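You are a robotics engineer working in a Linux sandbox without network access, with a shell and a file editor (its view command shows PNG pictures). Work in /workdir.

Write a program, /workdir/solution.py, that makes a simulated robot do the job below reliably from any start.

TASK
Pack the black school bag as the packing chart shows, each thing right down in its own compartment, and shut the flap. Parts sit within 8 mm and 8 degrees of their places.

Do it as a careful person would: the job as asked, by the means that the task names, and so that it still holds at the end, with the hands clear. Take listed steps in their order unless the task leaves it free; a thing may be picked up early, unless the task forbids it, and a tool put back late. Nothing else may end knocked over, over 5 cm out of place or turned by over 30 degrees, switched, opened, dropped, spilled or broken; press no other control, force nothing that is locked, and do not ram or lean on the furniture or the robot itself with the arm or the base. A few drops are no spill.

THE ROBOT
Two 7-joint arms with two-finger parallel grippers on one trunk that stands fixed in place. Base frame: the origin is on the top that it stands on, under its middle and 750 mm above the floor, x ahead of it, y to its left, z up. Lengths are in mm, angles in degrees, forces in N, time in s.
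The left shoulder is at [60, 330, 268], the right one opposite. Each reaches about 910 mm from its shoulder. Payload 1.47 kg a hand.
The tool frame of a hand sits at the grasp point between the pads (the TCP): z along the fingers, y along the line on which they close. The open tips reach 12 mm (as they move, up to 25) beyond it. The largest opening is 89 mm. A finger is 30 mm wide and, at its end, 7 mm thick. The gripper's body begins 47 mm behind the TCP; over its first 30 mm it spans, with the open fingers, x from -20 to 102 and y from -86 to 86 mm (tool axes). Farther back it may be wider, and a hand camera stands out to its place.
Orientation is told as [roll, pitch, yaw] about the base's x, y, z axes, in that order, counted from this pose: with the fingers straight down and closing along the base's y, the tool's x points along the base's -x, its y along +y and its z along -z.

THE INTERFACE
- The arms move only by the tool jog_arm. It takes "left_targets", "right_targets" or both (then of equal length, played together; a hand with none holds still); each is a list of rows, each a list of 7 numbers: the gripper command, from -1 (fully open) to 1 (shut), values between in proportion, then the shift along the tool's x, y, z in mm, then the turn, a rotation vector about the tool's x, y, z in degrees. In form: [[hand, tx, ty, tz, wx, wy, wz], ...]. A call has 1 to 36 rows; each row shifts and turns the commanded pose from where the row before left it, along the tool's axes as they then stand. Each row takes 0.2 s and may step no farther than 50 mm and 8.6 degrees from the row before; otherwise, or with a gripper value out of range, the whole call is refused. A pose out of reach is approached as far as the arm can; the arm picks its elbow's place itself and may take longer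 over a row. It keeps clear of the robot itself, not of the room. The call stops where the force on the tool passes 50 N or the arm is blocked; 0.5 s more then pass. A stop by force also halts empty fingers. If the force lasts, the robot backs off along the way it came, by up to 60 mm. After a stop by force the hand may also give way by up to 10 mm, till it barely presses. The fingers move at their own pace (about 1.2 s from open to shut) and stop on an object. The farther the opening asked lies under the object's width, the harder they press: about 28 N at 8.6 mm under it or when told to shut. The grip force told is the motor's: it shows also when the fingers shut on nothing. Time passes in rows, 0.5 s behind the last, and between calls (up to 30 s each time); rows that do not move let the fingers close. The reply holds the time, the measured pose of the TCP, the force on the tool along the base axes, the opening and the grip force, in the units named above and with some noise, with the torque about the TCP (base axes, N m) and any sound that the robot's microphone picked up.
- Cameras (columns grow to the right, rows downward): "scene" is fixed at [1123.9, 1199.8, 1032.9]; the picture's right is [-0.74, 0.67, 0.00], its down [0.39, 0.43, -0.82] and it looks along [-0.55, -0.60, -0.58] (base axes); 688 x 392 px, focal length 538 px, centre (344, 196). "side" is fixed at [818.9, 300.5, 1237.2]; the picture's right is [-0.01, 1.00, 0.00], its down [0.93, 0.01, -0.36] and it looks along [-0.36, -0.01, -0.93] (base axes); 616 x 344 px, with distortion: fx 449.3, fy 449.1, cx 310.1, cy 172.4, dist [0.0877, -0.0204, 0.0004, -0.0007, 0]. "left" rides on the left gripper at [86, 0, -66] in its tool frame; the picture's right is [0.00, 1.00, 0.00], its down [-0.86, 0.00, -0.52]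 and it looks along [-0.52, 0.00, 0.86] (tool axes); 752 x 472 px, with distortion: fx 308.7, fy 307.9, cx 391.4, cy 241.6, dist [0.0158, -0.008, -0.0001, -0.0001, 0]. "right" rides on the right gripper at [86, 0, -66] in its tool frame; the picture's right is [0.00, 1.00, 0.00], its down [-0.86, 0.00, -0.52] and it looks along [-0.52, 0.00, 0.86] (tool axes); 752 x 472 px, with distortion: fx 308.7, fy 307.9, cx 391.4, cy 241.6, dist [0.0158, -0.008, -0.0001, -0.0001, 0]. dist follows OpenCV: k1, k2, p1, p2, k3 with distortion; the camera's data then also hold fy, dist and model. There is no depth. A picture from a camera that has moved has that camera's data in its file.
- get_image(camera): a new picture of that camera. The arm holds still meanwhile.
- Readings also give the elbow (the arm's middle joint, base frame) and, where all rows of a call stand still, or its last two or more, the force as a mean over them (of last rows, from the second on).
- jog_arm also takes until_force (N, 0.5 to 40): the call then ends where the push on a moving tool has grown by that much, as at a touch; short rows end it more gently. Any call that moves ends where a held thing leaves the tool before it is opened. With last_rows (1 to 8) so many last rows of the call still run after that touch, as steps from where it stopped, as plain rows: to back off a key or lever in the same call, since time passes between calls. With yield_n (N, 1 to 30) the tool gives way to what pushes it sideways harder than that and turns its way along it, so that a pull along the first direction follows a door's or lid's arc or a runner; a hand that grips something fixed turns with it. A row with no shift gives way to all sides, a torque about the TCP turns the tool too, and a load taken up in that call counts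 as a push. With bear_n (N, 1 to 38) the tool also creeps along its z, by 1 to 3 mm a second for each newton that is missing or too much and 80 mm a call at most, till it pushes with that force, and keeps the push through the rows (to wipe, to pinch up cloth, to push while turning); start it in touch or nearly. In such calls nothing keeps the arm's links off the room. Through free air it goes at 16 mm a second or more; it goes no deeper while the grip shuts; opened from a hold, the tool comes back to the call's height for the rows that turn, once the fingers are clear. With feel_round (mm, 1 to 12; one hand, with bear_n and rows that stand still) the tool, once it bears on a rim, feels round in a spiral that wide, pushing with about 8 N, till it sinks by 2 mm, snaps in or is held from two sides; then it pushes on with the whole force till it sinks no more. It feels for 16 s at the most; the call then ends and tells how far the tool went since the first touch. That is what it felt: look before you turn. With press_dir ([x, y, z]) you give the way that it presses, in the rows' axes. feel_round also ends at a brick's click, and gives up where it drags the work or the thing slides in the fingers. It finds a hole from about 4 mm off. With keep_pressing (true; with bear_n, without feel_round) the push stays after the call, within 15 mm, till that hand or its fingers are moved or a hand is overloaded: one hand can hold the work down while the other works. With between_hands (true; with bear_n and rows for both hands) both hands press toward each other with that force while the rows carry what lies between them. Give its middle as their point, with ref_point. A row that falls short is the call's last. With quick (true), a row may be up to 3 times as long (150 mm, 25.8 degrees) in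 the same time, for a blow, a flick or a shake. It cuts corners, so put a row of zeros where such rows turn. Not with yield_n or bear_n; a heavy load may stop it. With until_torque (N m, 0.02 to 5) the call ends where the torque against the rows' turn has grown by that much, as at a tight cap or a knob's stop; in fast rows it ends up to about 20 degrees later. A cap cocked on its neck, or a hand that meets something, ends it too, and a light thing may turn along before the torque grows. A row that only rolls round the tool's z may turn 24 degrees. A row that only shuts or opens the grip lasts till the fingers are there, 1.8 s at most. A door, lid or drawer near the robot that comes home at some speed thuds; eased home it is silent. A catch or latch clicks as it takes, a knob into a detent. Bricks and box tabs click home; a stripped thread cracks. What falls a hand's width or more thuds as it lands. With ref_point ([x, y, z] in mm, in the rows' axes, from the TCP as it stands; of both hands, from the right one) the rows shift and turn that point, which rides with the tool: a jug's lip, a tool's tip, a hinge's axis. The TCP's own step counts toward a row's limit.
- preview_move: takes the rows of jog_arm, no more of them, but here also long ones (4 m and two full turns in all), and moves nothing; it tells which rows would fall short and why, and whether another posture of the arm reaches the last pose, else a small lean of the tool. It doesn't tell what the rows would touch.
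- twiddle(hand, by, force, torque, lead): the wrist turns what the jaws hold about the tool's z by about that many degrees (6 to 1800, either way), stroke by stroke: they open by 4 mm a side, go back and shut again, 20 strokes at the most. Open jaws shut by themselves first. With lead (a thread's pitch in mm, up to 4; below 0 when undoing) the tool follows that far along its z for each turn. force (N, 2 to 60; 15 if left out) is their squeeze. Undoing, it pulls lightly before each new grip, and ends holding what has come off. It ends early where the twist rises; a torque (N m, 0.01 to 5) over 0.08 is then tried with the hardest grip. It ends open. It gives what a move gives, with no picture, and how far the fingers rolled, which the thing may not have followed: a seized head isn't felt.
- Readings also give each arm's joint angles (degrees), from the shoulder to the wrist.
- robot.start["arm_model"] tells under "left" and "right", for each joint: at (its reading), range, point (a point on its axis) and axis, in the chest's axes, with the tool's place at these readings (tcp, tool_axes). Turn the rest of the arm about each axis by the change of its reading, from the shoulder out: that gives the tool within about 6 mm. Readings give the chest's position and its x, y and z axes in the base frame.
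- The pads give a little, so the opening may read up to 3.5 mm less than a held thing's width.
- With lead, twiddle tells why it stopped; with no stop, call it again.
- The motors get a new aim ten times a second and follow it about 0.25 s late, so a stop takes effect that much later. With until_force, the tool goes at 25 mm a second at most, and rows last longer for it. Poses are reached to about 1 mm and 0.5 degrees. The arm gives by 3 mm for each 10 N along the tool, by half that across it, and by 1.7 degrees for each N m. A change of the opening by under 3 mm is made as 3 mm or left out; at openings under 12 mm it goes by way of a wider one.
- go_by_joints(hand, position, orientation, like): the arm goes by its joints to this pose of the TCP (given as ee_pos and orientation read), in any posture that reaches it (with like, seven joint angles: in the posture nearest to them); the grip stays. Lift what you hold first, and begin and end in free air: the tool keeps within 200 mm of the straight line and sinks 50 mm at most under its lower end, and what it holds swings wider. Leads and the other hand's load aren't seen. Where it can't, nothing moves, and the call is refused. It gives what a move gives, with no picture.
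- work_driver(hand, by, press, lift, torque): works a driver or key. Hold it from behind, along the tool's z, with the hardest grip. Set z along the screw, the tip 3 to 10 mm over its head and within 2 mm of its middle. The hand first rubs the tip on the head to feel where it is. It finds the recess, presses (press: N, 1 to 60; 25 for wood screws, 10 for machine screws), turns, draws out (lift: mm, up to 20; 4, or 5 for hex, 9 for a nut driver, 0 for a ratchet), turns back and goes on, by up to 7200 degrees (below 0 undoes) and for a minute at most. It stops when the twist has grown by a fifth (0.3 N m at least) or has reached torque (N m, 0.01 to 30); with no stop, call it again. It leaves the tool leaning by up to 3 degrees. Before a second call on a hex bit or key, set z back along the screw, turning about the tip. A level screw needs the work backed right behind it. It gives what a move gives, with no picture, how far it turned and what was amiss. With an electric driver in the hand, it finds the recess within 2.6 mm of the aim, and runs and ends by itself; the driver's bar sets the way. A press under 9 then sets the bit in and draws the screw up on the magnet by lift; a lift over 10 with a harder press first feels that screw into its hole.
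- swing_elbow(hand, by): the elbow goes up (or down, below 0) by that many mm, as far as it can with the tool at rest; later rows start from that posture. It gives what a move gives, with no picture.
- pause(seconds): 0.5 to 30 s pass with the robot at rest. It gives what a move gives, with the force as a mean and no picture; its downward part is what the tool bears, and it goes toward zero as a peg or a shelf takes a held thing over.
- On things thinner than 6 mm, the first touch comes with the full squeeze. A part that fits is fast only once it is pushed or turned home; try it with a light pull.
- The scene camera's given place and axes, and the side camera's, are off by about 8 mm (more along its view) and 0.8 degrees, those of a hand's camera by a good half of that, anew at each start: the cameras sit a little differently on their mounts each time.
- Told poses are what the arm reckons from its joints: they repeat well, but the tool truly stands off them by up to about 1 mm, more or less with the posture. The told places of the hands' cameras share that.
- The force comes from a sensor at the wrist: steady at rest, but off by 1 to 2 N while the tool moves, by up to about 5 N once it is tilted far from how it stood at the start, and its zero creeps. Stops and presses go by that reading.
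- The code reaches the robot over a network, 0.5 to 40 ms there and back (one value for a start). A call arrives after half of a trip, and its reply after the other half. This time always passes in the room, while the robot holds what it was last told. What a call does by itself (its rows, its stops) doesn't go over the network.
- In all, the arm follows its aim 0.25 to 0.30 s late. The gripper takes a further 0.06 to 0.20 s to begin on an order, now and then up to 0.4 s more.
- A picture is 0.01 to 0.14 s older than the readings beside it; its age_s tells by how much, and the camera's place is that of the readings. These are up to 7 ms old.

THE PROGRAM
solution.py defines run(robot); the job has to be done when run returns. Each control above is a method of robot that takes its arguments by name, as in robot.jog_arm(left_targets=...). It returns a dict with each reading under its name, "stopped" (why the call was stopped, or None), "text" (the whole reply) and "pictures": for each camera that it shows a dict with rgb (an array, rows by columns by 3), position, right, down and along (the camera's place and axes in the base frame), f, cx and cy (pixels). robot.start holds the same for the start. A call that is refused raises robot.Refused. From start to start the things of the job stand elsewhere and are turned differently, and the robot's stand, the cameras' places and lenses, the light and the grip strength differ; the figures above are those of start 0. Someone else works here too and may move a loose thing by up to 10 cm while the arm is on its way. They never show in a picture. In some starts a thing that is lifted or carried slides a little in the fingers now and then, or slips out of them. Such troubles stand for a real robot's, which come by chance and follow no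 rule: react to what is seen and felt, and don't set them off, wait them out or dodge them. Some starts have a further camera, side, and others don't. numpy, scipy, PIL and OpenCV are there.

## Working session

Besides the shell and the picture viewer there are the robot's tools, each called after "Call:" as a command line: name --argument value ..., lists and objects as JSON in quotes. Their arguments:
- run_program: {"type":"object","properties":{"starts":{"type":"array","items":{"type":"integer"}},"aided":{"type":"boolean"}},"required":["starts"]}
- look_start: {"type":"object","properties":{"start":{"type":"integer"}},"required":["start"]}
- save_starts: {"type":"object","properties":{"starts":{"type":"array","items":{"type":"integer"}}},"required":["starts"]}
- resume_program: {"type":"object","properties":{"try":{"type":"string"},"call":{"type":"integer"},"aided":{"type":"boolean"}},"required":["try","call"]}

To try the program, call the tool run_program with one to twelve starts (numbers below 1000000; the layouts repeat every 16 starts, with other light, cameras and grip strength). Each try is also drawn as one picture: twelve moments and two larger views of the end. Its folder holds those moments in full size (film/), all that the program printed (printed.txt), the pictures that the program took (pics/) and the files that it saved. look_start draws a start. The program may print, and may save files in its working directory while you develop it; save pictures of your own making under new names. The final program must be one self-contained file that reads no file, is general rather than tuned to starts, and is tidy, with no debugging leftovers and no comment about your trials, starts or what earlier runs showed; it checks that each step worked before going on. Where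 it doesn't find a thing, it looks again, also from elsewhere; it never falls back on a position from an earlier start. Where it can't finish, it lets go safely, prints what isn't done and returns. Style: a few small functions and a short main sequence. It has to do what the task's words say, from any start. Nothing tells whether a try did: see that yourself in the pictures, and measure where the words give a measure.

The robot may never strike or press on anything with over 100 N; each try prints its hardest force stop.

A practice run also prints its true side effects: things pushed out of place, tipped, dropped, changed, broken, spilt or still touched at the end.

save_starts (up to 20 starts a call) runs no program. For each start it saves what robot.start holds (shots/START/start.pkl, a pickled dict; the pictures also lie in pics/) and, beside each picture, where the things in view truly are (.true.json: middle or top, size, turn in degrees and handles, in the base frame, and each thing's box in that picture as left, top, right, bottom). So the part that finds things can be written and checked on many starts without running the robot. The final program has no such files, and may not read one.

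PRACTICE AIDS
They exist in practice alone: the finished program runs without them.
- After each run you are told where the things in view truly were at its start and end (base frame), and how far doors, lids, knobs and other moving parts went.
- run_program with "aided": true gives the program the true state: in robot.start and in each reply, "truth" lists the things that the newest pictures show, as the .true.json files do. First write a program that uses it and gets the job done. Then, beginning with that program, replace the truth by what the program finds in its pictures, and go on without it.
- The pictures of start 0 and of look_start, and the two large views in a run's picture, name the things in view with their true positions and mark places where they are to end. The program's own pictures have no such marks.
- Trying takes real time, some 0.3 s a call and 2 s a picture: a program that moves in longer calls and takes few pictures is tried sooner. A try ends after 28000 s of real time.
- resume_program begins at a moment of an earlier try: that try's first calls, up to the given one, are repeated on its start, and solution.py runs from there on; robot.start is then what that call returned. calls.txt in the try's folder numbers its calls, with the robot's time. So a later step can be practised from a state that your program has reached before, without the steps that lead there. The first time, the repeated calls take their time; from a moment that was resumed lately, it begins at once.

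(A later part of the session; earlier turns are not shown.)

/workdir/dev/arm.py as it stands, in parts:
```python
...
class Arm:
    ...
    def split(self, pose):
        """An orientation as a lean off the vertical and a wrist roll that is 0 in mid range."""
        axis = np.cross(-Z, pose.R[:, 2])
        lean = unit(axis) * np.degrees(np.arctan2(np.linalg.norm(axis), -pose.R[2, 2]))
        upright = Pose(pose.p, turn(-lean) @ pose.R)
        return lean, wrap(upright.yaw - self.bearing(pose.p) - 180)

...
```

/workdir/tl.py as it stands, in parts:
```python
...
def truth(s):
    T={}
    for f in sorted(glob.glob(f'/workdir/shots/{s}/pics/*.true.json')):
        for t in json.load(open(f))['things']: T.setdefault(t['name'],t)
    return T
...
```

View /workdir/v/a.png

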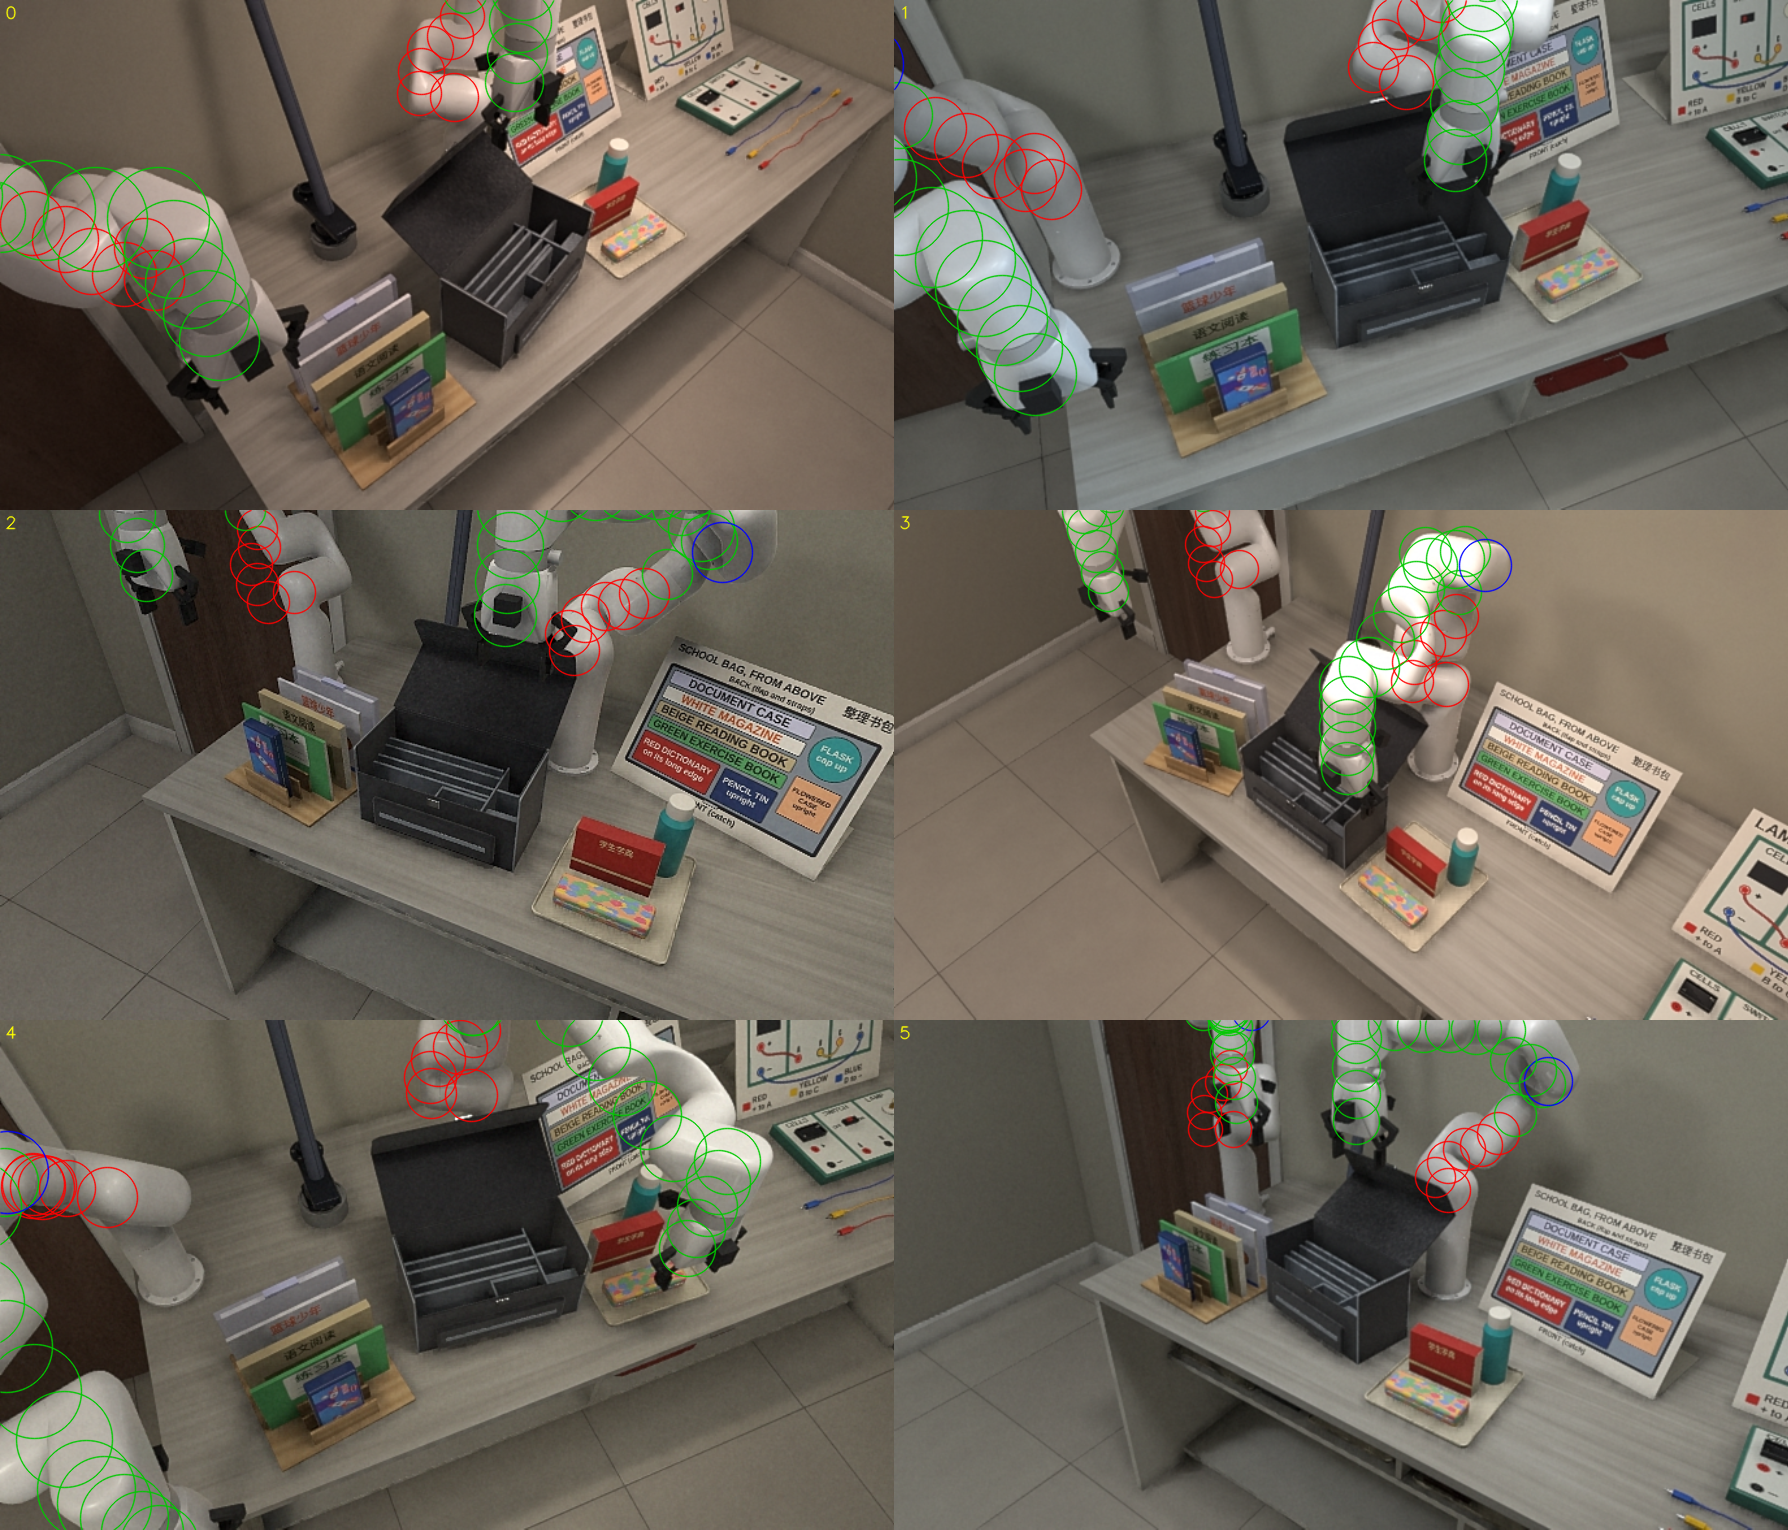

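```bash
cd /workdir; ls; ls dev runs shots v | head -150; cat dev/arm.py; cat dev/dbg.py
```

```text
ba.py
dev
mont.py
pics
runs
shapefit.py
shots
solution.py
start0
tl.py
tri.py
v
dev:
arm.py
base.py
dbg.py
e1.py
e2.py
e3.py
e4.py

runs:
003_start2
004_start0
005_start0
006_start0
007_start0
008_start10

shots:
0
1
10
11
12
13
14
15
16
17
18
19
2
20
21
22
23
24
25
26
27
28
29
3
30
31
34
4
5
50
6
66
7
8
82
9

v:
a.png
b.png
c.png
f0.png
f1.png
f10.png
f2.png
f3.png
f4.png
f5.png
f6.png
f7.png
f8.png
f9.png
sc0.png
sc1.png
sc2.png
sc3.png
import numpy as np
import cv2
from scipy.spatial.transform import Rotation

X, Y, Z = np.eye(3)
DOWN = np.diag([-1.0, 1.0, -1.0])       # tool axes at orientation zero
FULL_GAP = 89.0


def unit(v):
    return v / (np.linalg.norm(v, axis=-1, keepdims=True) + 1e-12)


def turn(degrees):
    """Rotation matrix of a rotation vector given in degrees."""
    return cv2.Rodrigues(np.radians(np.asarray(degrees, float)))[0]


def turn_of(R):
    return Rotation.from_matrix(R).as_rotvec(degrees=True)


def wrap(angle):
    return (angle + 180.0) % 360.0 - 180.0


class Pose:
    """A rigid placement; `a @ b` chains poses or maps points."""

    def __init__(self, p=(0, 0, 0), R=np.eye(3)):
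        self.p, self.R = np.array(p, float), np.array(R, float)

    def __matmul__(self, other):
        if isinstance(other, Pose):
            return Pose(self @ other.p, self.R @ other.R)
        return np.asarray(other, float) @ self.R.T + self.p

    def inv(self):
        return Pose(-self.R.T @ self.p, self.R.T)

    def shifted(self, by):
        return Pose(self.p + by, self.R)

    def raised(self, by):
        return self.shifted(Z * by)

    def at_height(self, z):
        return self.raised(z - self.p[2])

    def nudged(self, step):
        """Shifted and turned along its own axes by a six-vector."""
        return self @ Pose(step[:3], turn(step[3:]))

    def step_to(self, other):
        rel = self.inv() @ other
        return np.r_[rel.p, turn_of(rel.R)]

    @property
    def yaw(self):
        return np.degrees(np.arctan2(-self.R[0, 1], self.R[1, 1]))


def hand_pose(p, yaw, lean=0.0):
    """Fingers down at this yaw; lean tips the camera toward looking straight down."""
    return Pose(p, turn(Z * yaw) @ turn(Y * lean) @ DOWN)


def tip_reach(gap):
    """How far the finger tips reach beyond the TCP at this opening."""
    return np.sqrt(55.0 ** 2 - (gap / 2 - 9) ** 2) - 30.0


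class Arm:
    def __init__(self, robot, side):
        self.robot, self.side = robot, side
        model = robot.start["arm_model"][side]
        chest = Pose(robot.start["chest position"], np.array(robot.start["chest axes"]).T)
        self.q0, self.range = np.array(model["at"]), np.array(model["range"])
        self.points = chest @ model["point"]
        self.axes = unit(np.array(model["axis"]) @ chest.R.T)
        self.shoulder = self.points[0]
        self.read(robot.start)
        self.tool0 = self.aim = self.pose
        self.command = -1.0

    def read(self, reply):
        def get(name):
            return reply[f"{self.side}_{name}"]
        self.reply = reply
        self.pose = Pose(get("ee_pos"), Rotation.from_euler("xyz", get("orientation"), degrees=True).as_matrix() @ DOWN)
        self.q, self.force = np.array(get("joint angles")), np.array(get("contact_force"))
        self.gap, self.squeeze = get("finger_gap"), get("finger_force")

    def chain(self, q):
        """Tool pose, joint points and joint axes at these joint angles."""
        link, points, axes = Pose(), [], []
        for point, axis, angle in zip(self.points, self.axes, q - self.q0):
            points.append(link @ point)
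            axes.append(link.R @ axis)
            R = turn(axis * angle)
            link = link @ Pose(point - R @ point, R)
        return link @ self.tool0, np.array(points), np.array(axes)

    def bearing(self, p):
        return np.degrees(np.arctan2(*(p - self.shoulder)[1::-1]))

    def split(self, pose):
        """An orientation as a lean off the vertical and a wrist roll that is 0 in mid range."""
        axis = np.cross(-Z, pose.R[:, 2])
        lean = unit(axis) * np.degrees(np.arctan2(np.linalg.norm(axis), -pose.R[2, 2]))
        upright = Pose(pose.p, turn(-lean) @ pose.R)
        return lean, wrap(upright.yaw - self.bearing(pose.p) - 180)

    def posture(self, pose):
        """Elbow-up joint angles that reach the pose with some margin, or None."""
        sense = np.sign(self.axes[0, 2])
        q = np.array([sense * self.bearing(pose.p - 247 * pose.R[:, 2]), -10, 0, 110, 0, 80, -sense * self.split(pose)[1]])
        low, high = self.range[:, 0] + 6, self.range[:, 1] - 6
        low[[2, 3]], high[[2, 3]] = (-1, 28), (1, 165)
        for _ in range(30):
            tool, points, axes = self.chain(q)
            miss = np.r_[pose.p - tool.p, 4 * turn_of(pose.R @ tool.R.T)]
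            if np.linalg.norm(miss) < 0.5:
                return q
            J = np.r_[np.radians(np.cross(axes, tool.p - points).T), 4 * axes.T] * [1, 1, 0, 1, 1, 1, 1]
            step = J.T @ np.linalg.solve(J @ J.T + 0.02 * np.eye(6), miss)
            q = np.clip(q + step * min(1, 25 / abs(step).max()), low, high)
        return None

    def leg(self, a, b, step, spin):
        """Poses from a to b, straight, with the wrist rolling the way its range allows."""
        (lean_a, roll_a), (lean_b, roll_b) = self.split(a), self.split(b)
        if np.linalg.norm(turn_of(b.R @ a.R.T)) < 30:
            roll_b = roll_a + wrap(roll_b - roll_a)
        yaw_a = roll_a + self.bearing(a.p) + 180
        yaw_b = roll_b + self.bearing(b.p) + 180
        angle = np.hypot(np.linalg.norm(lean_b - lean_a), yaw_b - yaw_a)
        n = max(1, int(np.ceil(max(np.linalg.norm(b.p - a.p) / step, angle / spin))))
        return [Pose(a.p + (b.p - a.p) * t, turn(lean_a + (lean_b - lean_a) * t) @ turn(Z * (yaw_a + (yaw_b - yaw_a) * t)) @ DOWN)
                for t in np.arange(1, n + 1) / n]

    def path(self, goals, step, spin):
        poses = [self.aim]
        for goal in goals:
            poses += self.leg(poses[-1], goal, step, spin)
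        return poses[1:]

    def rows(self, poses):
        return [[self.command] + a.step_to(b).tolist() for a, b in zip([self.aim] + poses, poses)]

    def settle(self, reply, goal):
        self.read(reply)
        miss = self.pose.step_to(goal)
        reached = not reply["stopped"] and np.linalg.norm(miss[:3]) < 6 and np.linalg.norm(miss[3:]) < 3
        self.aim = goal if reached else self.pose
        return reached

    def move(self, *goals, step=35.0, spin=7.0, **options):
        """Go straight through the goals; True if the last one was reached."""
        poses = self.path(goals, step, spin)
        for i in range(0, len(poses), 36):
            part = poses[i:i + 36]
            reply = self.robot.jog_arm(**{f"{self.side}_targets": self.rows(part)}, **options)
            if not self.settle(reply, part[-1]):
                return False
        return True

    def open_to(self, gap):
        self.command = float(np.clip(1 - 2 * gap / FULL_GAP, -1, 1))
        self.read(self.robot.jog_arm(**{f"{self.side}_targets": [[self.command, 0, 0, 0, 0, 0, 0]]}))

    def swing_to(self, pose):
        """Go by the joints, in free air, to this pose in the elbow-up posture."""
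        angles = Rotation.from_matrix(pose.R @ DOWN).as_euler("xyz", degrees=True)
        reply = self.robot.go_by_joints(hand=self.side, position=pose.p.tolist(), orientation=angles.tolist(),
                                        like=self.posture(pose).tolist())
        return self.settle(reply, pose)

import pickle, time, re
np.set_printoptions(precision=1, suppress=True, linewidth=200)
class Spy:
    def __init__(s, r): s.r, s.start, s.Refused, s.truth, s.n = r, r.start, r.Refused, {t['name']: t for t in r.start.get('truth', [])}, 0
    def __getattr__(s, name):
        def f(**kw):
            rep = getattr(s.r, name)(**kw); s.n += 1
            for t in rep.get('truth', []): s.truth[t['name']] = t
            if name != 'get_image' and 'time' in rep:
                sides = [h for h in ('left', 'right') if h + '_targets' in kw or kw.get('hand') == h]
                extra = {k: v for k, v in rep.items() if not k.startswith(('left', 'right', 'chest')) and k not in ('text', 'time', 'truth', 'pictures', 'stops so far') and not k.startswith('stopped in') and v}
                lines = [l for l in rep['text'].split('\n') if not l.startswith(('left_', 'right_', 'chest', 'time', 'left j', 'right j', 'stop'))]
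                if lines: extra = str(extra) + str(lines)
                print(f'  [{s.n}] {rep["time"]} {name}', *[f'{h[0].upper()} {rep[h + "_ee_pos"]} {rep[h + "_orientation"]} F{rep[h + "_contact_force"]} gap {rep[h + "_finger_gap"]}/{rep[h + "_finger_force"]} q{[round(a) for a in rep[h + "_joint angles"]]}' for h in sides], extra or '')
            return rep
        return f
def tpose(t): return Pose(t['centre'], turn(Z * (t['yaw'] - 90)))
```

```bash
cd /workdir; cat tl.py mont.py ba.py tri.py shapefit.py; cat dev/e4.py; cat shots/0/pics/*scene.true.json | head -150
```

```text
import json,glob,pickle,numpy as np
def truth(s):
    T={}
    for f in sorted(glob.glob(f'/workdir/shots/{s}/pics/*.true.json')):
        for t in json.load(open(f))['things']: T.setdefault(t['name'],t)
    return T
def start(s): return pickle.load(open(f'/workdir/shots/{s}/start.pkl','rb'))
import sys,cv2,numpy as np
def mont(ims,out,cols=2,gam=1.0,scale=1.0,labels=None):
    L=[]
    for i,f in enumerate(ims):
        im=cv2.imread(f) if isinstance(f,str) else f
        im=(255*(im/255.)**gam).astype(np.uint8)
        if scale!=1: im=cv2.resize(im,None,fx=scale,fy=scale,interpolation=cv2.INTER_CUBIC if scale>1 else cv2.INTER_AREA)
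        lab=labels[i] if labels else (f.split('/')[-1] if isinstance(f,str) else str(i))
        cv2.putText(im,lab,(5,18),0,.55,(0,255,255),1,cv2.LINE_AA); L.append(im)
    h=max(i.shape[0] for i in L);w=max(i.shape[1] for i in L)
    rows=-(-len(L)//cols); M=np.zeros((rows*h,cols*w,3),np.uint8)
    for k,i in enumerate(L): M[k//cols*h:k//cols*h+i.shape[0],k%cols*w:k%cols*w+i.shape[1]]=i
    cv2.imwrite(out,M)
if __name__=='__main__':
    mont(sys.argv[5:],sys.argv[1],int(sys.argv[2]),float(sys.argv[3]),float(sys.argv[4]))
import cv2,numpy as np,json,glob,sys,pickle
from scipy.spatial.transform import Rotation as Rot
from scipy.optimize import least_squares
def load(f):
    j=json.load(open(f.replace('.png','.json'))); j['im']=cv2.imread(f); j['f_']=f
    j['R']=Rot.from_matrix(np.array([j['right'],j['down'],j['along']]).T).as_matrix(); j['p']=np.array(j['position'])
    j['K']=np.array([[j['f'],0,j['cx']],[0,j.get('fy',j['f']),j['cy']],[0,0,1]]); j['D']=np.array(j.get('dist',[0]*5),float)
    return j
def pose(j,m): return j['R']@Rot.from_rotvec(np.radians(m[3:6])).as_matrix(), j['p']+j['R']@m[:3]
def calib(files):
    V=[load(f) for f in files]; sift=cv2.SIFT_create(contrastThreshold=0.01)
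    for v in V:
        g=cv2.cvtColor(v['im'],cv2.COLOR_BGR2GRAY); g=(255*(g/255.)**.6).astype(np.uint8)
        k,d=sift.detectAndCompute(g,None); v['k']=cv2.undistortPoints(np.array([x.pt for x in k])[:,None]-0.25+0.5,v['K'],v['D'])[:,0]; v['d']=d
    M=[]
    bf=cv2.BFMatcher()
    for i in range(len(V)):
        for j in range(i):
            ms=[a for a,b in bf.knnMatch(V[i]['d'],V[j]['d'],2) if a.distance<.75*b.distance]
            if not ms: continue
            a=np.c_[V[i]['k'][[m.queryIdx for m in ms]],np.ones(len(ms))]; b=np.c_[V[j]['k'][[m.trainIdx for m in ms]],np.ones(len(ms))]
            ok=np.linalg.norm(a-b,axis=1)>.02
            M.append((i,j,a[ok],b[ok]))
    def res(m):
        o=[]
        for i,j,a,b in M:
            Ri,pi=pose(V[i],m);Rj,pj=pose(V[j],m)
            A=a@Ri.T;B=b@Rj.T;t=pj-pi
            n1=np.cross(t,A);n2=np.cross(B,t)
            e=(n1*B).sum(1)/np.sqrt(((n1@Rj)[:,:2]**2).sum(1)+((n2@Ri)[:,:2]**2).sum(1))
            o.append(e*308)
        return np.concatenate(o)
    m=np.zeros(6)
    for sc in (4,2,1,.5): m=least_squares(res,m,loss='arctan',f_scale=sc).x
    r=res(m); print(np.round(m,2),len(r),(abs(r)<1).sum(),np.median(abs(r[abs(r)<2])))
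    return m
if __name__=='__main__':
    d=sys.argv[1]; out={}
    for c in ('left','right'):
        out[c]=calib(sorted(glob.glob(f'{d}/pics/*_{c}.png'))[:14 if c=='left' else 7])
    pickle.dump(out,open(d+'/mount.pkl','wb'))
from ba import *
def ray(v,m,uv):
    R,p=pose(v,m); x=cv2.undistortPoints(np.array([[uv]],float),v['K'],v['D'])[0,0]; d=R@np.r_[x,1]; return p,d/np.linalg.norm(d)
def tri(rs):
    A=sum(np.eye(3)-np.outer(d,d) for p,d in rs); b=sum((np.eye(3)-np.outer(d,d))@p for p,d in rs)
    X=np.linalg.solve(A,b); return X,max(np.linalg.norm(np.cross(X-p,d)) for p,d in rs)
if __name__=='__main__':
    m=pickle.load(open('runs/004_start0/mount.pkl','rb'))['left']
    A=load('runs/004_start0/pics/007_left.png');B=load('runs/004_start0/pics/016_left.png')
    pts={'d1R':((224,241),(1247,509)),'d2R':((239,314),(1252,450)),'d3R':((255,428),(1260,354)),'d4R':((268,494),(1262,292)),
    'crossback':((1260,156),(481,607)),'crossfront':((1238,705),(402,186)),'flaskdiv':((1507,418),(245,435)),'pad':((1476,577),(218,292)),'tinfront':((864,685),(738,163)),
    'tinback':((868,518),(746,312)),'tinpadb':((882,545),(736,290)),'tinpadf':((877,658),(731,186)),'frontR':((95,788),(1428,148)),'frontL':((1660,803),(55,255)),'backR':((53,80),(1308,682)),'backL':((1718,95),(222,738)),
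    'floor':((383,510),(1190,225))}
    c=np.array([340,228,0]);Rb=Rot.from_euler('z',-1,degrees=True).as_matrix()
    for k,(a,b) in pts.items():
        X,e=tri([ray(A,m,(a[0]/4+170,a[1]/4+130)),ray(B,m,(b[0]/4+215,b[1]/4+90))])
        print('%-11s'%k,np.round(Rb.T@(X-c),1),round(e,1))
# dev: parametric multi-view edge fit
from ba import *
GAM=1.0
def proj(v,m,X):
    R,p=pose(v,m); c=(X-p)@R; x=c[:,:2]/np.maximum(c[:,2:],1); r2=(x*x).sum(1,keepdims=True); D=v['D']
    x=x*(1+D[0]*r2+D[1]*r2*r2); return x*np.diag(v['K'])[:2]+v['K'][:2,2], c[:,2], r2[:,0]
def hidden(o,X,B):
    d=X-o; d=np.where(abs(d)<1e-6,1e-6,d)
    t0=(B[None,:,0]-o)/d[:,None]; t1=(B[None,:,1]-o)/d[:,None]
    a=np.minimum(t0,t1).max(2); b=np.maximum(t0,t1).min(2)
    return ((a<b)&(a<1)&(b>0)).any(1)
def fingers(v,m,cam):
    g=v['im'].shape; M=np.zeros(g[:2],np.uint8); dy=0 if cam=='left' else 22; dx=0 if cam=='left' else 8
    for poly in ([(245,278),(282,278),(295,340),(255,435),(255,472),(30,472),(135,395)],[(505,278),(545,278),(665,395),(752,460),(752,472),(545,472),(545,435),(492,340)],[(0,432),(752,432),(752,472),(0,472)]):
        cv2.fillPoly(M,[np.array(poly)+[dx,dy]],1)
    return M
def bag(q):
    E=[];B=[]
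    def top(x0,x1,y0,y1,z,sides):
        B.append([[x0+.4,y0+.4,0],[x1-.4,y1-.4,z-.4]])
        if 'b' in sides:E.append(([x0,y0+3,z],[x0,y1-3,z],[1,0,0]))
        if 'f' in sides:E.append(([x1,y0+3,z],[x1,y1-3,z],[-1,0,0]))
        if 'r' in sides:E.append(([x0+1,y0,z],[x1-1,y0,z],[0,1,0]))
        if 'l' in sides:E.append(([x0+1,y1,z],[x1-1,y1,z],[0,-1,0]))
    w=q['w'];W=q['W']
    for i in '1234': top(q['x'+i]-w/2,q['x'+i]+w/2,-W,q['yc']-w/2,q['z'+i],'bfr')
    top(q['xb'],q['xf'],q['yc']-w/2,q['yc']+w/2,q['zc'],'rlb')
    top(q['x5']-w/2,q['x5']+w/2,q['yc']+w/2,W,q['z5'],'bfl')
    top(q['x6'],q['xf'],q['yc']+w/2,W,q['z6'],'bl')
    top(q['x4']+w/2,q['xf'],q['yt']-w/2,q['yt']+w/2,q['zt'],'rl')
    top(q['x4']+w/2,q['x7'],q['yt']+w/2,q['yc']-w/2,q['z7'],'f')
    top(q['x8'],q['xf'],q['yt']+w/2,q['yc']-w/2,q['z7'],'b')
    for s in(-1,1):
        for e in(-1,1): E.append(([-54,s*q['yp']+e*q['rp'],q['zp']],[76,s*q['yp']+e*q['rp'],q['zp']],[0,-e,0]) if e*s<0 else ([-54,s*q['yp']+e*q['rp'],q['zp']],[-53,s*q['yp']+e*q['rp'],q['zp']],[0,-e,0]))
        B.append([[-59,min(s*(W+.5),s*154),0],[79,max(s*(W+.5),s*154),168]])
    B.append([[q['xf']+.4,-W,0],[q['xo']-.4,W,q['zf']-.4]]); B.append([[-60,-W,0],[q['xb']-.5,W,174]])
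    E.append(([q['xo'],-150,q['zf']],[q['xo'],-110,q['zf']],[1,0,0]));E.append(([q['xo'],110,q['zf']],[q['xo'],150,q['zf']],[1,0,0]))
    E.append(([q['x4']+6,-W,q['zd']],[q['xf']-3,-W,q['zd']],[0,1,0]))
    return np.array(E,float),np.array(B,float)
q0=dict(w=4,W=152,x1=-27.3,x2=-10.8,x3=16.6,x4=33.4,z1=123,z2=117,z3=111,z4=105,yc=86,zc=115,xb=-55,xf=77,x5=6.3,z5=108,x6=47.8,z6=98,yt=-3.5,zt=106,x7=41.2,x8=70.2,z7=105,yp=154,rp=1.5,zp=172,xo=80,zf=110,zd=45)
def run(sets,model,q0,free,bp0,out):
    V=[]
    for k,(d,cam,ids) in enumerate(sets):
        for i in ids:
            v=load(f'{d}/pics/{i:03d}_{cam}.png'); v['k']=k; v['mask']=fingers(v,0,cam)
            v['g']=cv2.GaussianBlur((255*(v["im"].mean(2)/255.)**GAM).astype(np.float32),(0,0),.5); V.append(v)
    x=np.r_[bp0,np.concatenate([pickle.load(open(d+'/mount.pkl','rb'))[cam] for d,cam,_ in sets]),[q0[k] for k in free],np.zeros(6*len(V))]
    ns=len(sets); E0,_=model(q0); idx=[];fr=[]
    for i,e in enumerate(E0):
        n=max(1,int(np.linalg.norm(e[1]-e[0])/4)); idx+=[i]*n; fr+=list((np.arange(n)+.5)/n)
    idx=np.array(idx);fr=np.array(fr)[:,None]
    def unpack(x):
        q=dict(q0); q.update(zip(free,x[3+6*ns:])); E,B=model(q); R=Rot.from_euler('z',x[2],degrees=True).as_matrix(); c=np.r_[x[:2],0]
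        P=E[idx,0]*(1-fr)+E[idx,1]*fr; T=E[idx,1]-E[idx,0]; T/=np.linalg.norm(T,axis=1,keepdims=True)
        return q,P,T,E[idx,2],B,R,c
    nu=lambda x,j,v: x[3+6*v['k']:9+6*v['k']]+x[3+6*ns+len(free)+6*j:][:6]
    for rng in (6,5,4,3,3,2,2):
        q,P,T,N,B,R,c=unpack(x); obs=[]
        for j,v in enumerate(V):
            m=nu(x,j,v); X=P@R.T+c; u,z,r2=proj(v,m,X); t=proj(v,m,X+T@R.T)[0]-u; t/=np.linalg.norm(t,axis=1,keepdims=True)+1e-9
            n=np.c_[-t[:,1],t[:,0]]; n*=np.sign(((proj(v,m,X+N@R.T)[0]-u)*n).sum(1))[:,None]
            ok=(z>20)&(r2<2)&(u[:,0]>8)&(u[:,0]<744)&(u[:,1]>8)&(u[:,1]<464)&~hidden(R.T@(pose(v,m)[1]-c),P,B)
            ok[ok]=v['mask'][u[ok,1].astype(int),u[ok,0].astype(int)]==0
            if ok.sum()==0: obs.append(None); continue
            s=np.arange(-rng-1,rng+1.01,.25); S=(u[ok,None]+s[None,:,None]*n[ok,None]-.5).astype(np.float32)
            pr=cv2.remap(v['g'],S[...,0],S[...,1],cv2.INTER_CUBIC); g=pr[:,8:]-pr[:,:-8]; k=g.argmax(1); gm=g.max(1)
            good=(gm>3)&(k>0)&(k<g.shape[1]-1); ii=np.where(ok)[0][good]
            obs.append((ii,u[ii]+s[4:-4][k[good],None]*n[ii],n[ii])); v['u']=u[ok]
        def res(x):
            q,P,T,N,B,R,c=unpack(x); o=[]
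            for j,(v,ob) in enumerate(zip(V,obs)):
                if ob is not None: o.append(((proj(v,nu(x,j,v),P[ob[0]]@R.T+c)[0]-ob[1])*ob[2]).sum(1))
            r=np.concatenate(o); sc=rng/5; r=np.sign(r)*sc*np.sqrt(np.log1p((r/sc)**2))
            return np.r_[r,(x[3+6*ns+len(free):].reshape(-1,6)*[6,6,6,35,35,35]).ravel(),.05*(x[3+6*ns:3+6*ns+len(free)]-[q0[k] for k in free])]
        x=least_squares(res,x,max_nfev=8).x; r=res(x)
    q=unpack(x)[0]; print('rms',np.sqrt((r**2).mean()),len(r),'pose',x[:3].round(2),'mounts',x[3:3+6*ns].round(2)); print({k:round(float(a),1) for k,a in q.items()})
    print(x[3+6*ns+len(free):].reshape(-1,6).round(2))
    ims=[]
    for v in V:
        im=cv2.resize((255*(v['im']/255.)**.6).astype(np.uint8),None,fx=2,fy=2,interpolation=cv2.INTER_CUBIC)
        for a in v.get('u',[]): cv2.circle(im,(int(a[0]*2*16-8),int(a[1]*2*16-8)),14,(0,255,0),-1,cv2.LINE_AA,4)
        ims.append(im)
    for i,im in enumerate(ims): cv2.imwrite(f'v/{out}{i}.png',im)
    return x,q
if __name__=='__main__':
    d='runs/004_start0'
    x,q=run([(d,'left',[2,4,7,9,11,14,16,18,25,28,33])],bag,q0,[k for k in q0 if k not in('x1','yp','rp')],[340,228,-1],'f')
def run(robot):
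    robot = Spy(robot); L, R = Arm(robot, 'left'), Arm(robot, 'right')
    def snap(h): robot.get_image(camera=h.side)
    L.move(L.aim.at_height(400)); L.swing_to(hand_pose([420, 450, 400], 180))
    R.move(R.aim.at_height(400)); R.swing_to(hand_pose([380, -150, 400], -90))
    for p, y, l in (([400, 230, 350], 180, 0), ([360, 290, 330], 90, 22), ([360, 170, 330], 270, 22), ([380, 480, 300], 270, 22), ([380, 480, 230], 270, 10), ([440, 510, 220], 180, 0), ([500, 510, 120], 180, -35), ([500, 510, 250], 180, 0), ([380, 540, 240], 90, 15), ([420, 600, 240], 90, 0), ([420, 600, 400], 90, 0)):
        L.move(hand_pose(p, y, l)); snap(L)
    for p, y, l in (([360, 130, 340], -90, 15), ([370, 100, 340], -180, 0), ([360, 60, 340], -250, 0), ([380, -130, 300], -180, 10), ([370, -130, 240], -90, 15), ([290, -130, 220], -90, 10), ([470, -130, 220], -90, 10), ([560, -130, 150], -180, -25), ([560, -130, 300], -180, 0), ([370, -320, 200], -270, -20)):
        R.move(hand_pose(p, y, l)); snap(R)
{"time_s": 0.0, "things": [{"name": "school bag", "centre": [340.0, 228.0, 87.0], "size": [310.0, 189.0, 174.0], "yaw": 89.0, "tilt": 0, "foot_top_z": [0.0, 174.0], "box": [262, 160, 372, 277]}, {"name": "frosted document case", "centre": [277.0, -102.0, 89.0], "size": [228.0, 18.0, 162.0], "yaw": 91.0, "tilt": 0, "foot_top_z": [8.0, 170.0], "box": [245, 129, 292, 170]}, {"name": "white magazine", "centre": [325.0, -101.0, 86.0], "size": [226.0, 7.0, 156.0], "yaw": 91.0, "tilt": 0, "foot_top_z": [8.0, 164.0], "box": [235, 135, 279, 175]}, {"name": "beige reading book", "centre": [373.0, -100.0, 83.0], "size": [226.0, 17.0, 150.0], "yaw": 91.0, "tilt": 0, "foot_top_z": [8.0, 158.0], "box": [222, 141, 268, 207]}, {"name": "green exercise book", "centre": [421.0, -99.0, 80.0], "size": [226.0, 7.0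, 144.0], "yaw": 91.0, "tilt": 0, "foot_top_z": [8.0, 152.0], "box": [211, 148, 258, 215]}, {"name": "red dictionary", "centre": [336.0, 499.0, 54.0], "size": [140.0, 32.0, 100.0], "yaw": 91.0, "tilt": 0, "foot_top_z": [4.0, 104.0], "box": [364, 240, 412, 300]}, {"name": "small pencil tin", "centre": [469.0, -98.0, 88.0], "size": [82.0, 24.0, 160.0], "yaw": 91.0, "tilt": 0, "foot_top_z": [8.0, 168.0], "box": [208, 158, 234, 211]}, {"name": "small teal flask", "centre": [270.0, 571.0, 82.0], "size": [55.0, 55.0, 156.0], "yaw": 91.0, "tilt": 0, "foot_top_z": [4.0, 160.0], "box": [413, 236, 437, 292]}, {"name": "flowered pencil case", "centre": [416.0, 509.0, 20.0], "size": [54.0, 32.0, 158.0], "yaw": -179.0, "tilt": 90, "foot_top_z": [4.0, 36.0], "box": [341, 273, 396, 320]}, {"name": "school bag flap", "centre": [202.0, 229.0, 240.0], "handles": [[194.0, 229.0, 321.0]], "moves": "turns", "axis": [-0.01, -1.0, 0.0], "pivot": [281.0, 228.0, 177.0], "now": 150.0, "shut_open": [0.0, 150.0], "box": [301, 116, 407, 205]}, {"name": "school things tray", "centre": [351.0, 514.0, 6.0], "size": [220.0, 250.0, 11.0], "yaw": 91.0, "tilt": 0, "foot_top_z": [0.0, 11.0], "box": [326, 247, 447, 337]}, {"name": "book rack", "centre": [373.0, -100.0, 28.0], "size": [250.0, 250.0, 55.0], "yaw": 91.0, "tilt": 0, "foot_top_z": [0.0, 55.0], "box": [196, 186, 266, 228]}]}
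```

View /workdir/start0/pics/000_scene.png

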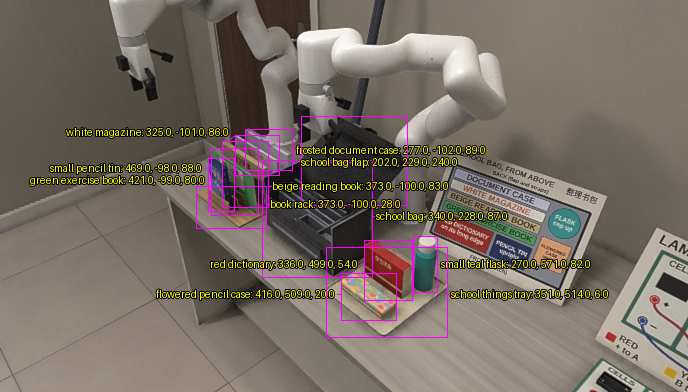

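```bash
cd /workdir; python mont.py v/a.png 2 0.7 1 runs/008_start10/pics/00{1,2,3,4}_left.png runs/008_start10/pics/00{6,7}_left.png; ls runs/008_start10/pics | grep png; python - <<'E'
from tl import *
for s in range(16):
    T=truth(s)
    print(s, *[f"{n.split()[-1][:4]}{tuple(int(v) for v in T[n]['centre'][:2])},{T[n]['yaw']:.0f}" for n in ['school bag','book rack','school things tray','red dictionary','small teal flask','flowered pencil case'] if n in T])
E
```

```text
000_left.png
000_right.png
000_scene.png
000_side.png
007_left.png
010_left.png
013_left.png
015_left.png
017_left.png
020_left.png
022_left.png
024_left.png
027_left.png
029_left.png
031_left.png
034_right.png
036_right.png
039_right.png
041_right.png
044_right.png
046_right.png
048_right.png
051_right.png
053_right.png
055_right.png
0 bag(340, 228),89 rack(373, -100),91 tray(351, 514),91 dict(336, 499),91 flas(270, 571),91 case(416, 509),-179
1 bag(329, 214),88 rack(369, -114),78 dict(361, 490),93 flas(292, 559),93 case(441, 503),-177
2 bag(463, 211),85 rack(389, -138),74 tray(423, 515),87 dict(407, 500),87 flas(347, 577),87 case(488, 505),177
3 bag(349, 210),85 rack(379, -128),99 tray(351, 524),97 dict(338, 507),97 flas(265, 572),97 case(417, 525),-173
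4 bag(306, 202),78 rack(370, -132),85 dict(360, 500),90 flas(295, 573),90 case(440, 509),180
5 bag(338, 192),102 rack(379, -139),89 tray(374, 502),89 dict(359, 487),89 flas(295, 562),89 case(439, 495),179
6 bag(329, 211),89 rack(378, -128),96 tray(357, 515),98 dict(344, 498),98 flas(269, 561),98 case(422, 519),-172
7 bag(336, 214),89 rack(370, -118),103 tray(371, 506),94 dict(357, 490),94 flas(288, 559),94 case(436, 504),-176
8 bag(341, 187),91 rack(347, -144),81 tray(372, 514),88 dict(357, 500),88 flas(294, 575),88 case(437, 506),178
9 bag(332, 223),84 rack(379, -118),99 tray(365, 521),88 dict(350, 507),88 flas(287, 582),88 case(430, 513),178
10 bag(345, 197),83 rack(369, -121),88 tray(374, 508),87 dict(358, 494),87 flas(297, 570),87 case(438, 499),177
11 bag(323, 205),85 rack(378, -124),95 tray(370, 505),85 dict(354, 491),85 flas(295, 569),85 case(434, 493),175
12 bag(351, 198),103 rack(372, -139),80 tray(374, 522),94 dict(360, 506),94 flas(290, 574),94 case(439, 520),-176
13 bag(357, 215),90 rack(381, -128),106 tray(367, 506),86 dict(351, 492),86 flas(290, 569),86 case(431, 496),176
14 bag(359, 199),103 rack(374, -139),90 dict(347, 509),86 flas(287, 586),86 case(427, 512),176
15 bag(353, 216),82 rack(374, -144),87 tray(375, 515),90 dict(360, 500),90 flas(295, 573),90 case(440, 509),-180[ WARN:0@0.013] global loadsave.cpp:275 findDecoder imread_('runs/008_start10/pics/001_left.png'): can't open/read file: check file path/integrity
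Traceback (most recent call last):
  File "/workdir/mont.py", line 15, in <module>
    mont(sys.argv[5:],sys.argv[1],int(sys.argv[2]),float(sys.argv[3]),float(sys.argv[4]))
    ~~~~^^^^^^^^^^^^^^^^^^^^^^^^^^^^^^^^^^^^^^^^^^^^^^^^^^^^^^^^^^^^^^^^^^^^^^^^^^^^^^^^^
  File "/workdir/mont.py", line 6, in mont
    im=(255*(im/255.)**gam).astype(np.uint8)
             ~~^~~~~
TypeError: unsupported operand type(s) for /: 'NoneType' and 'float'
```

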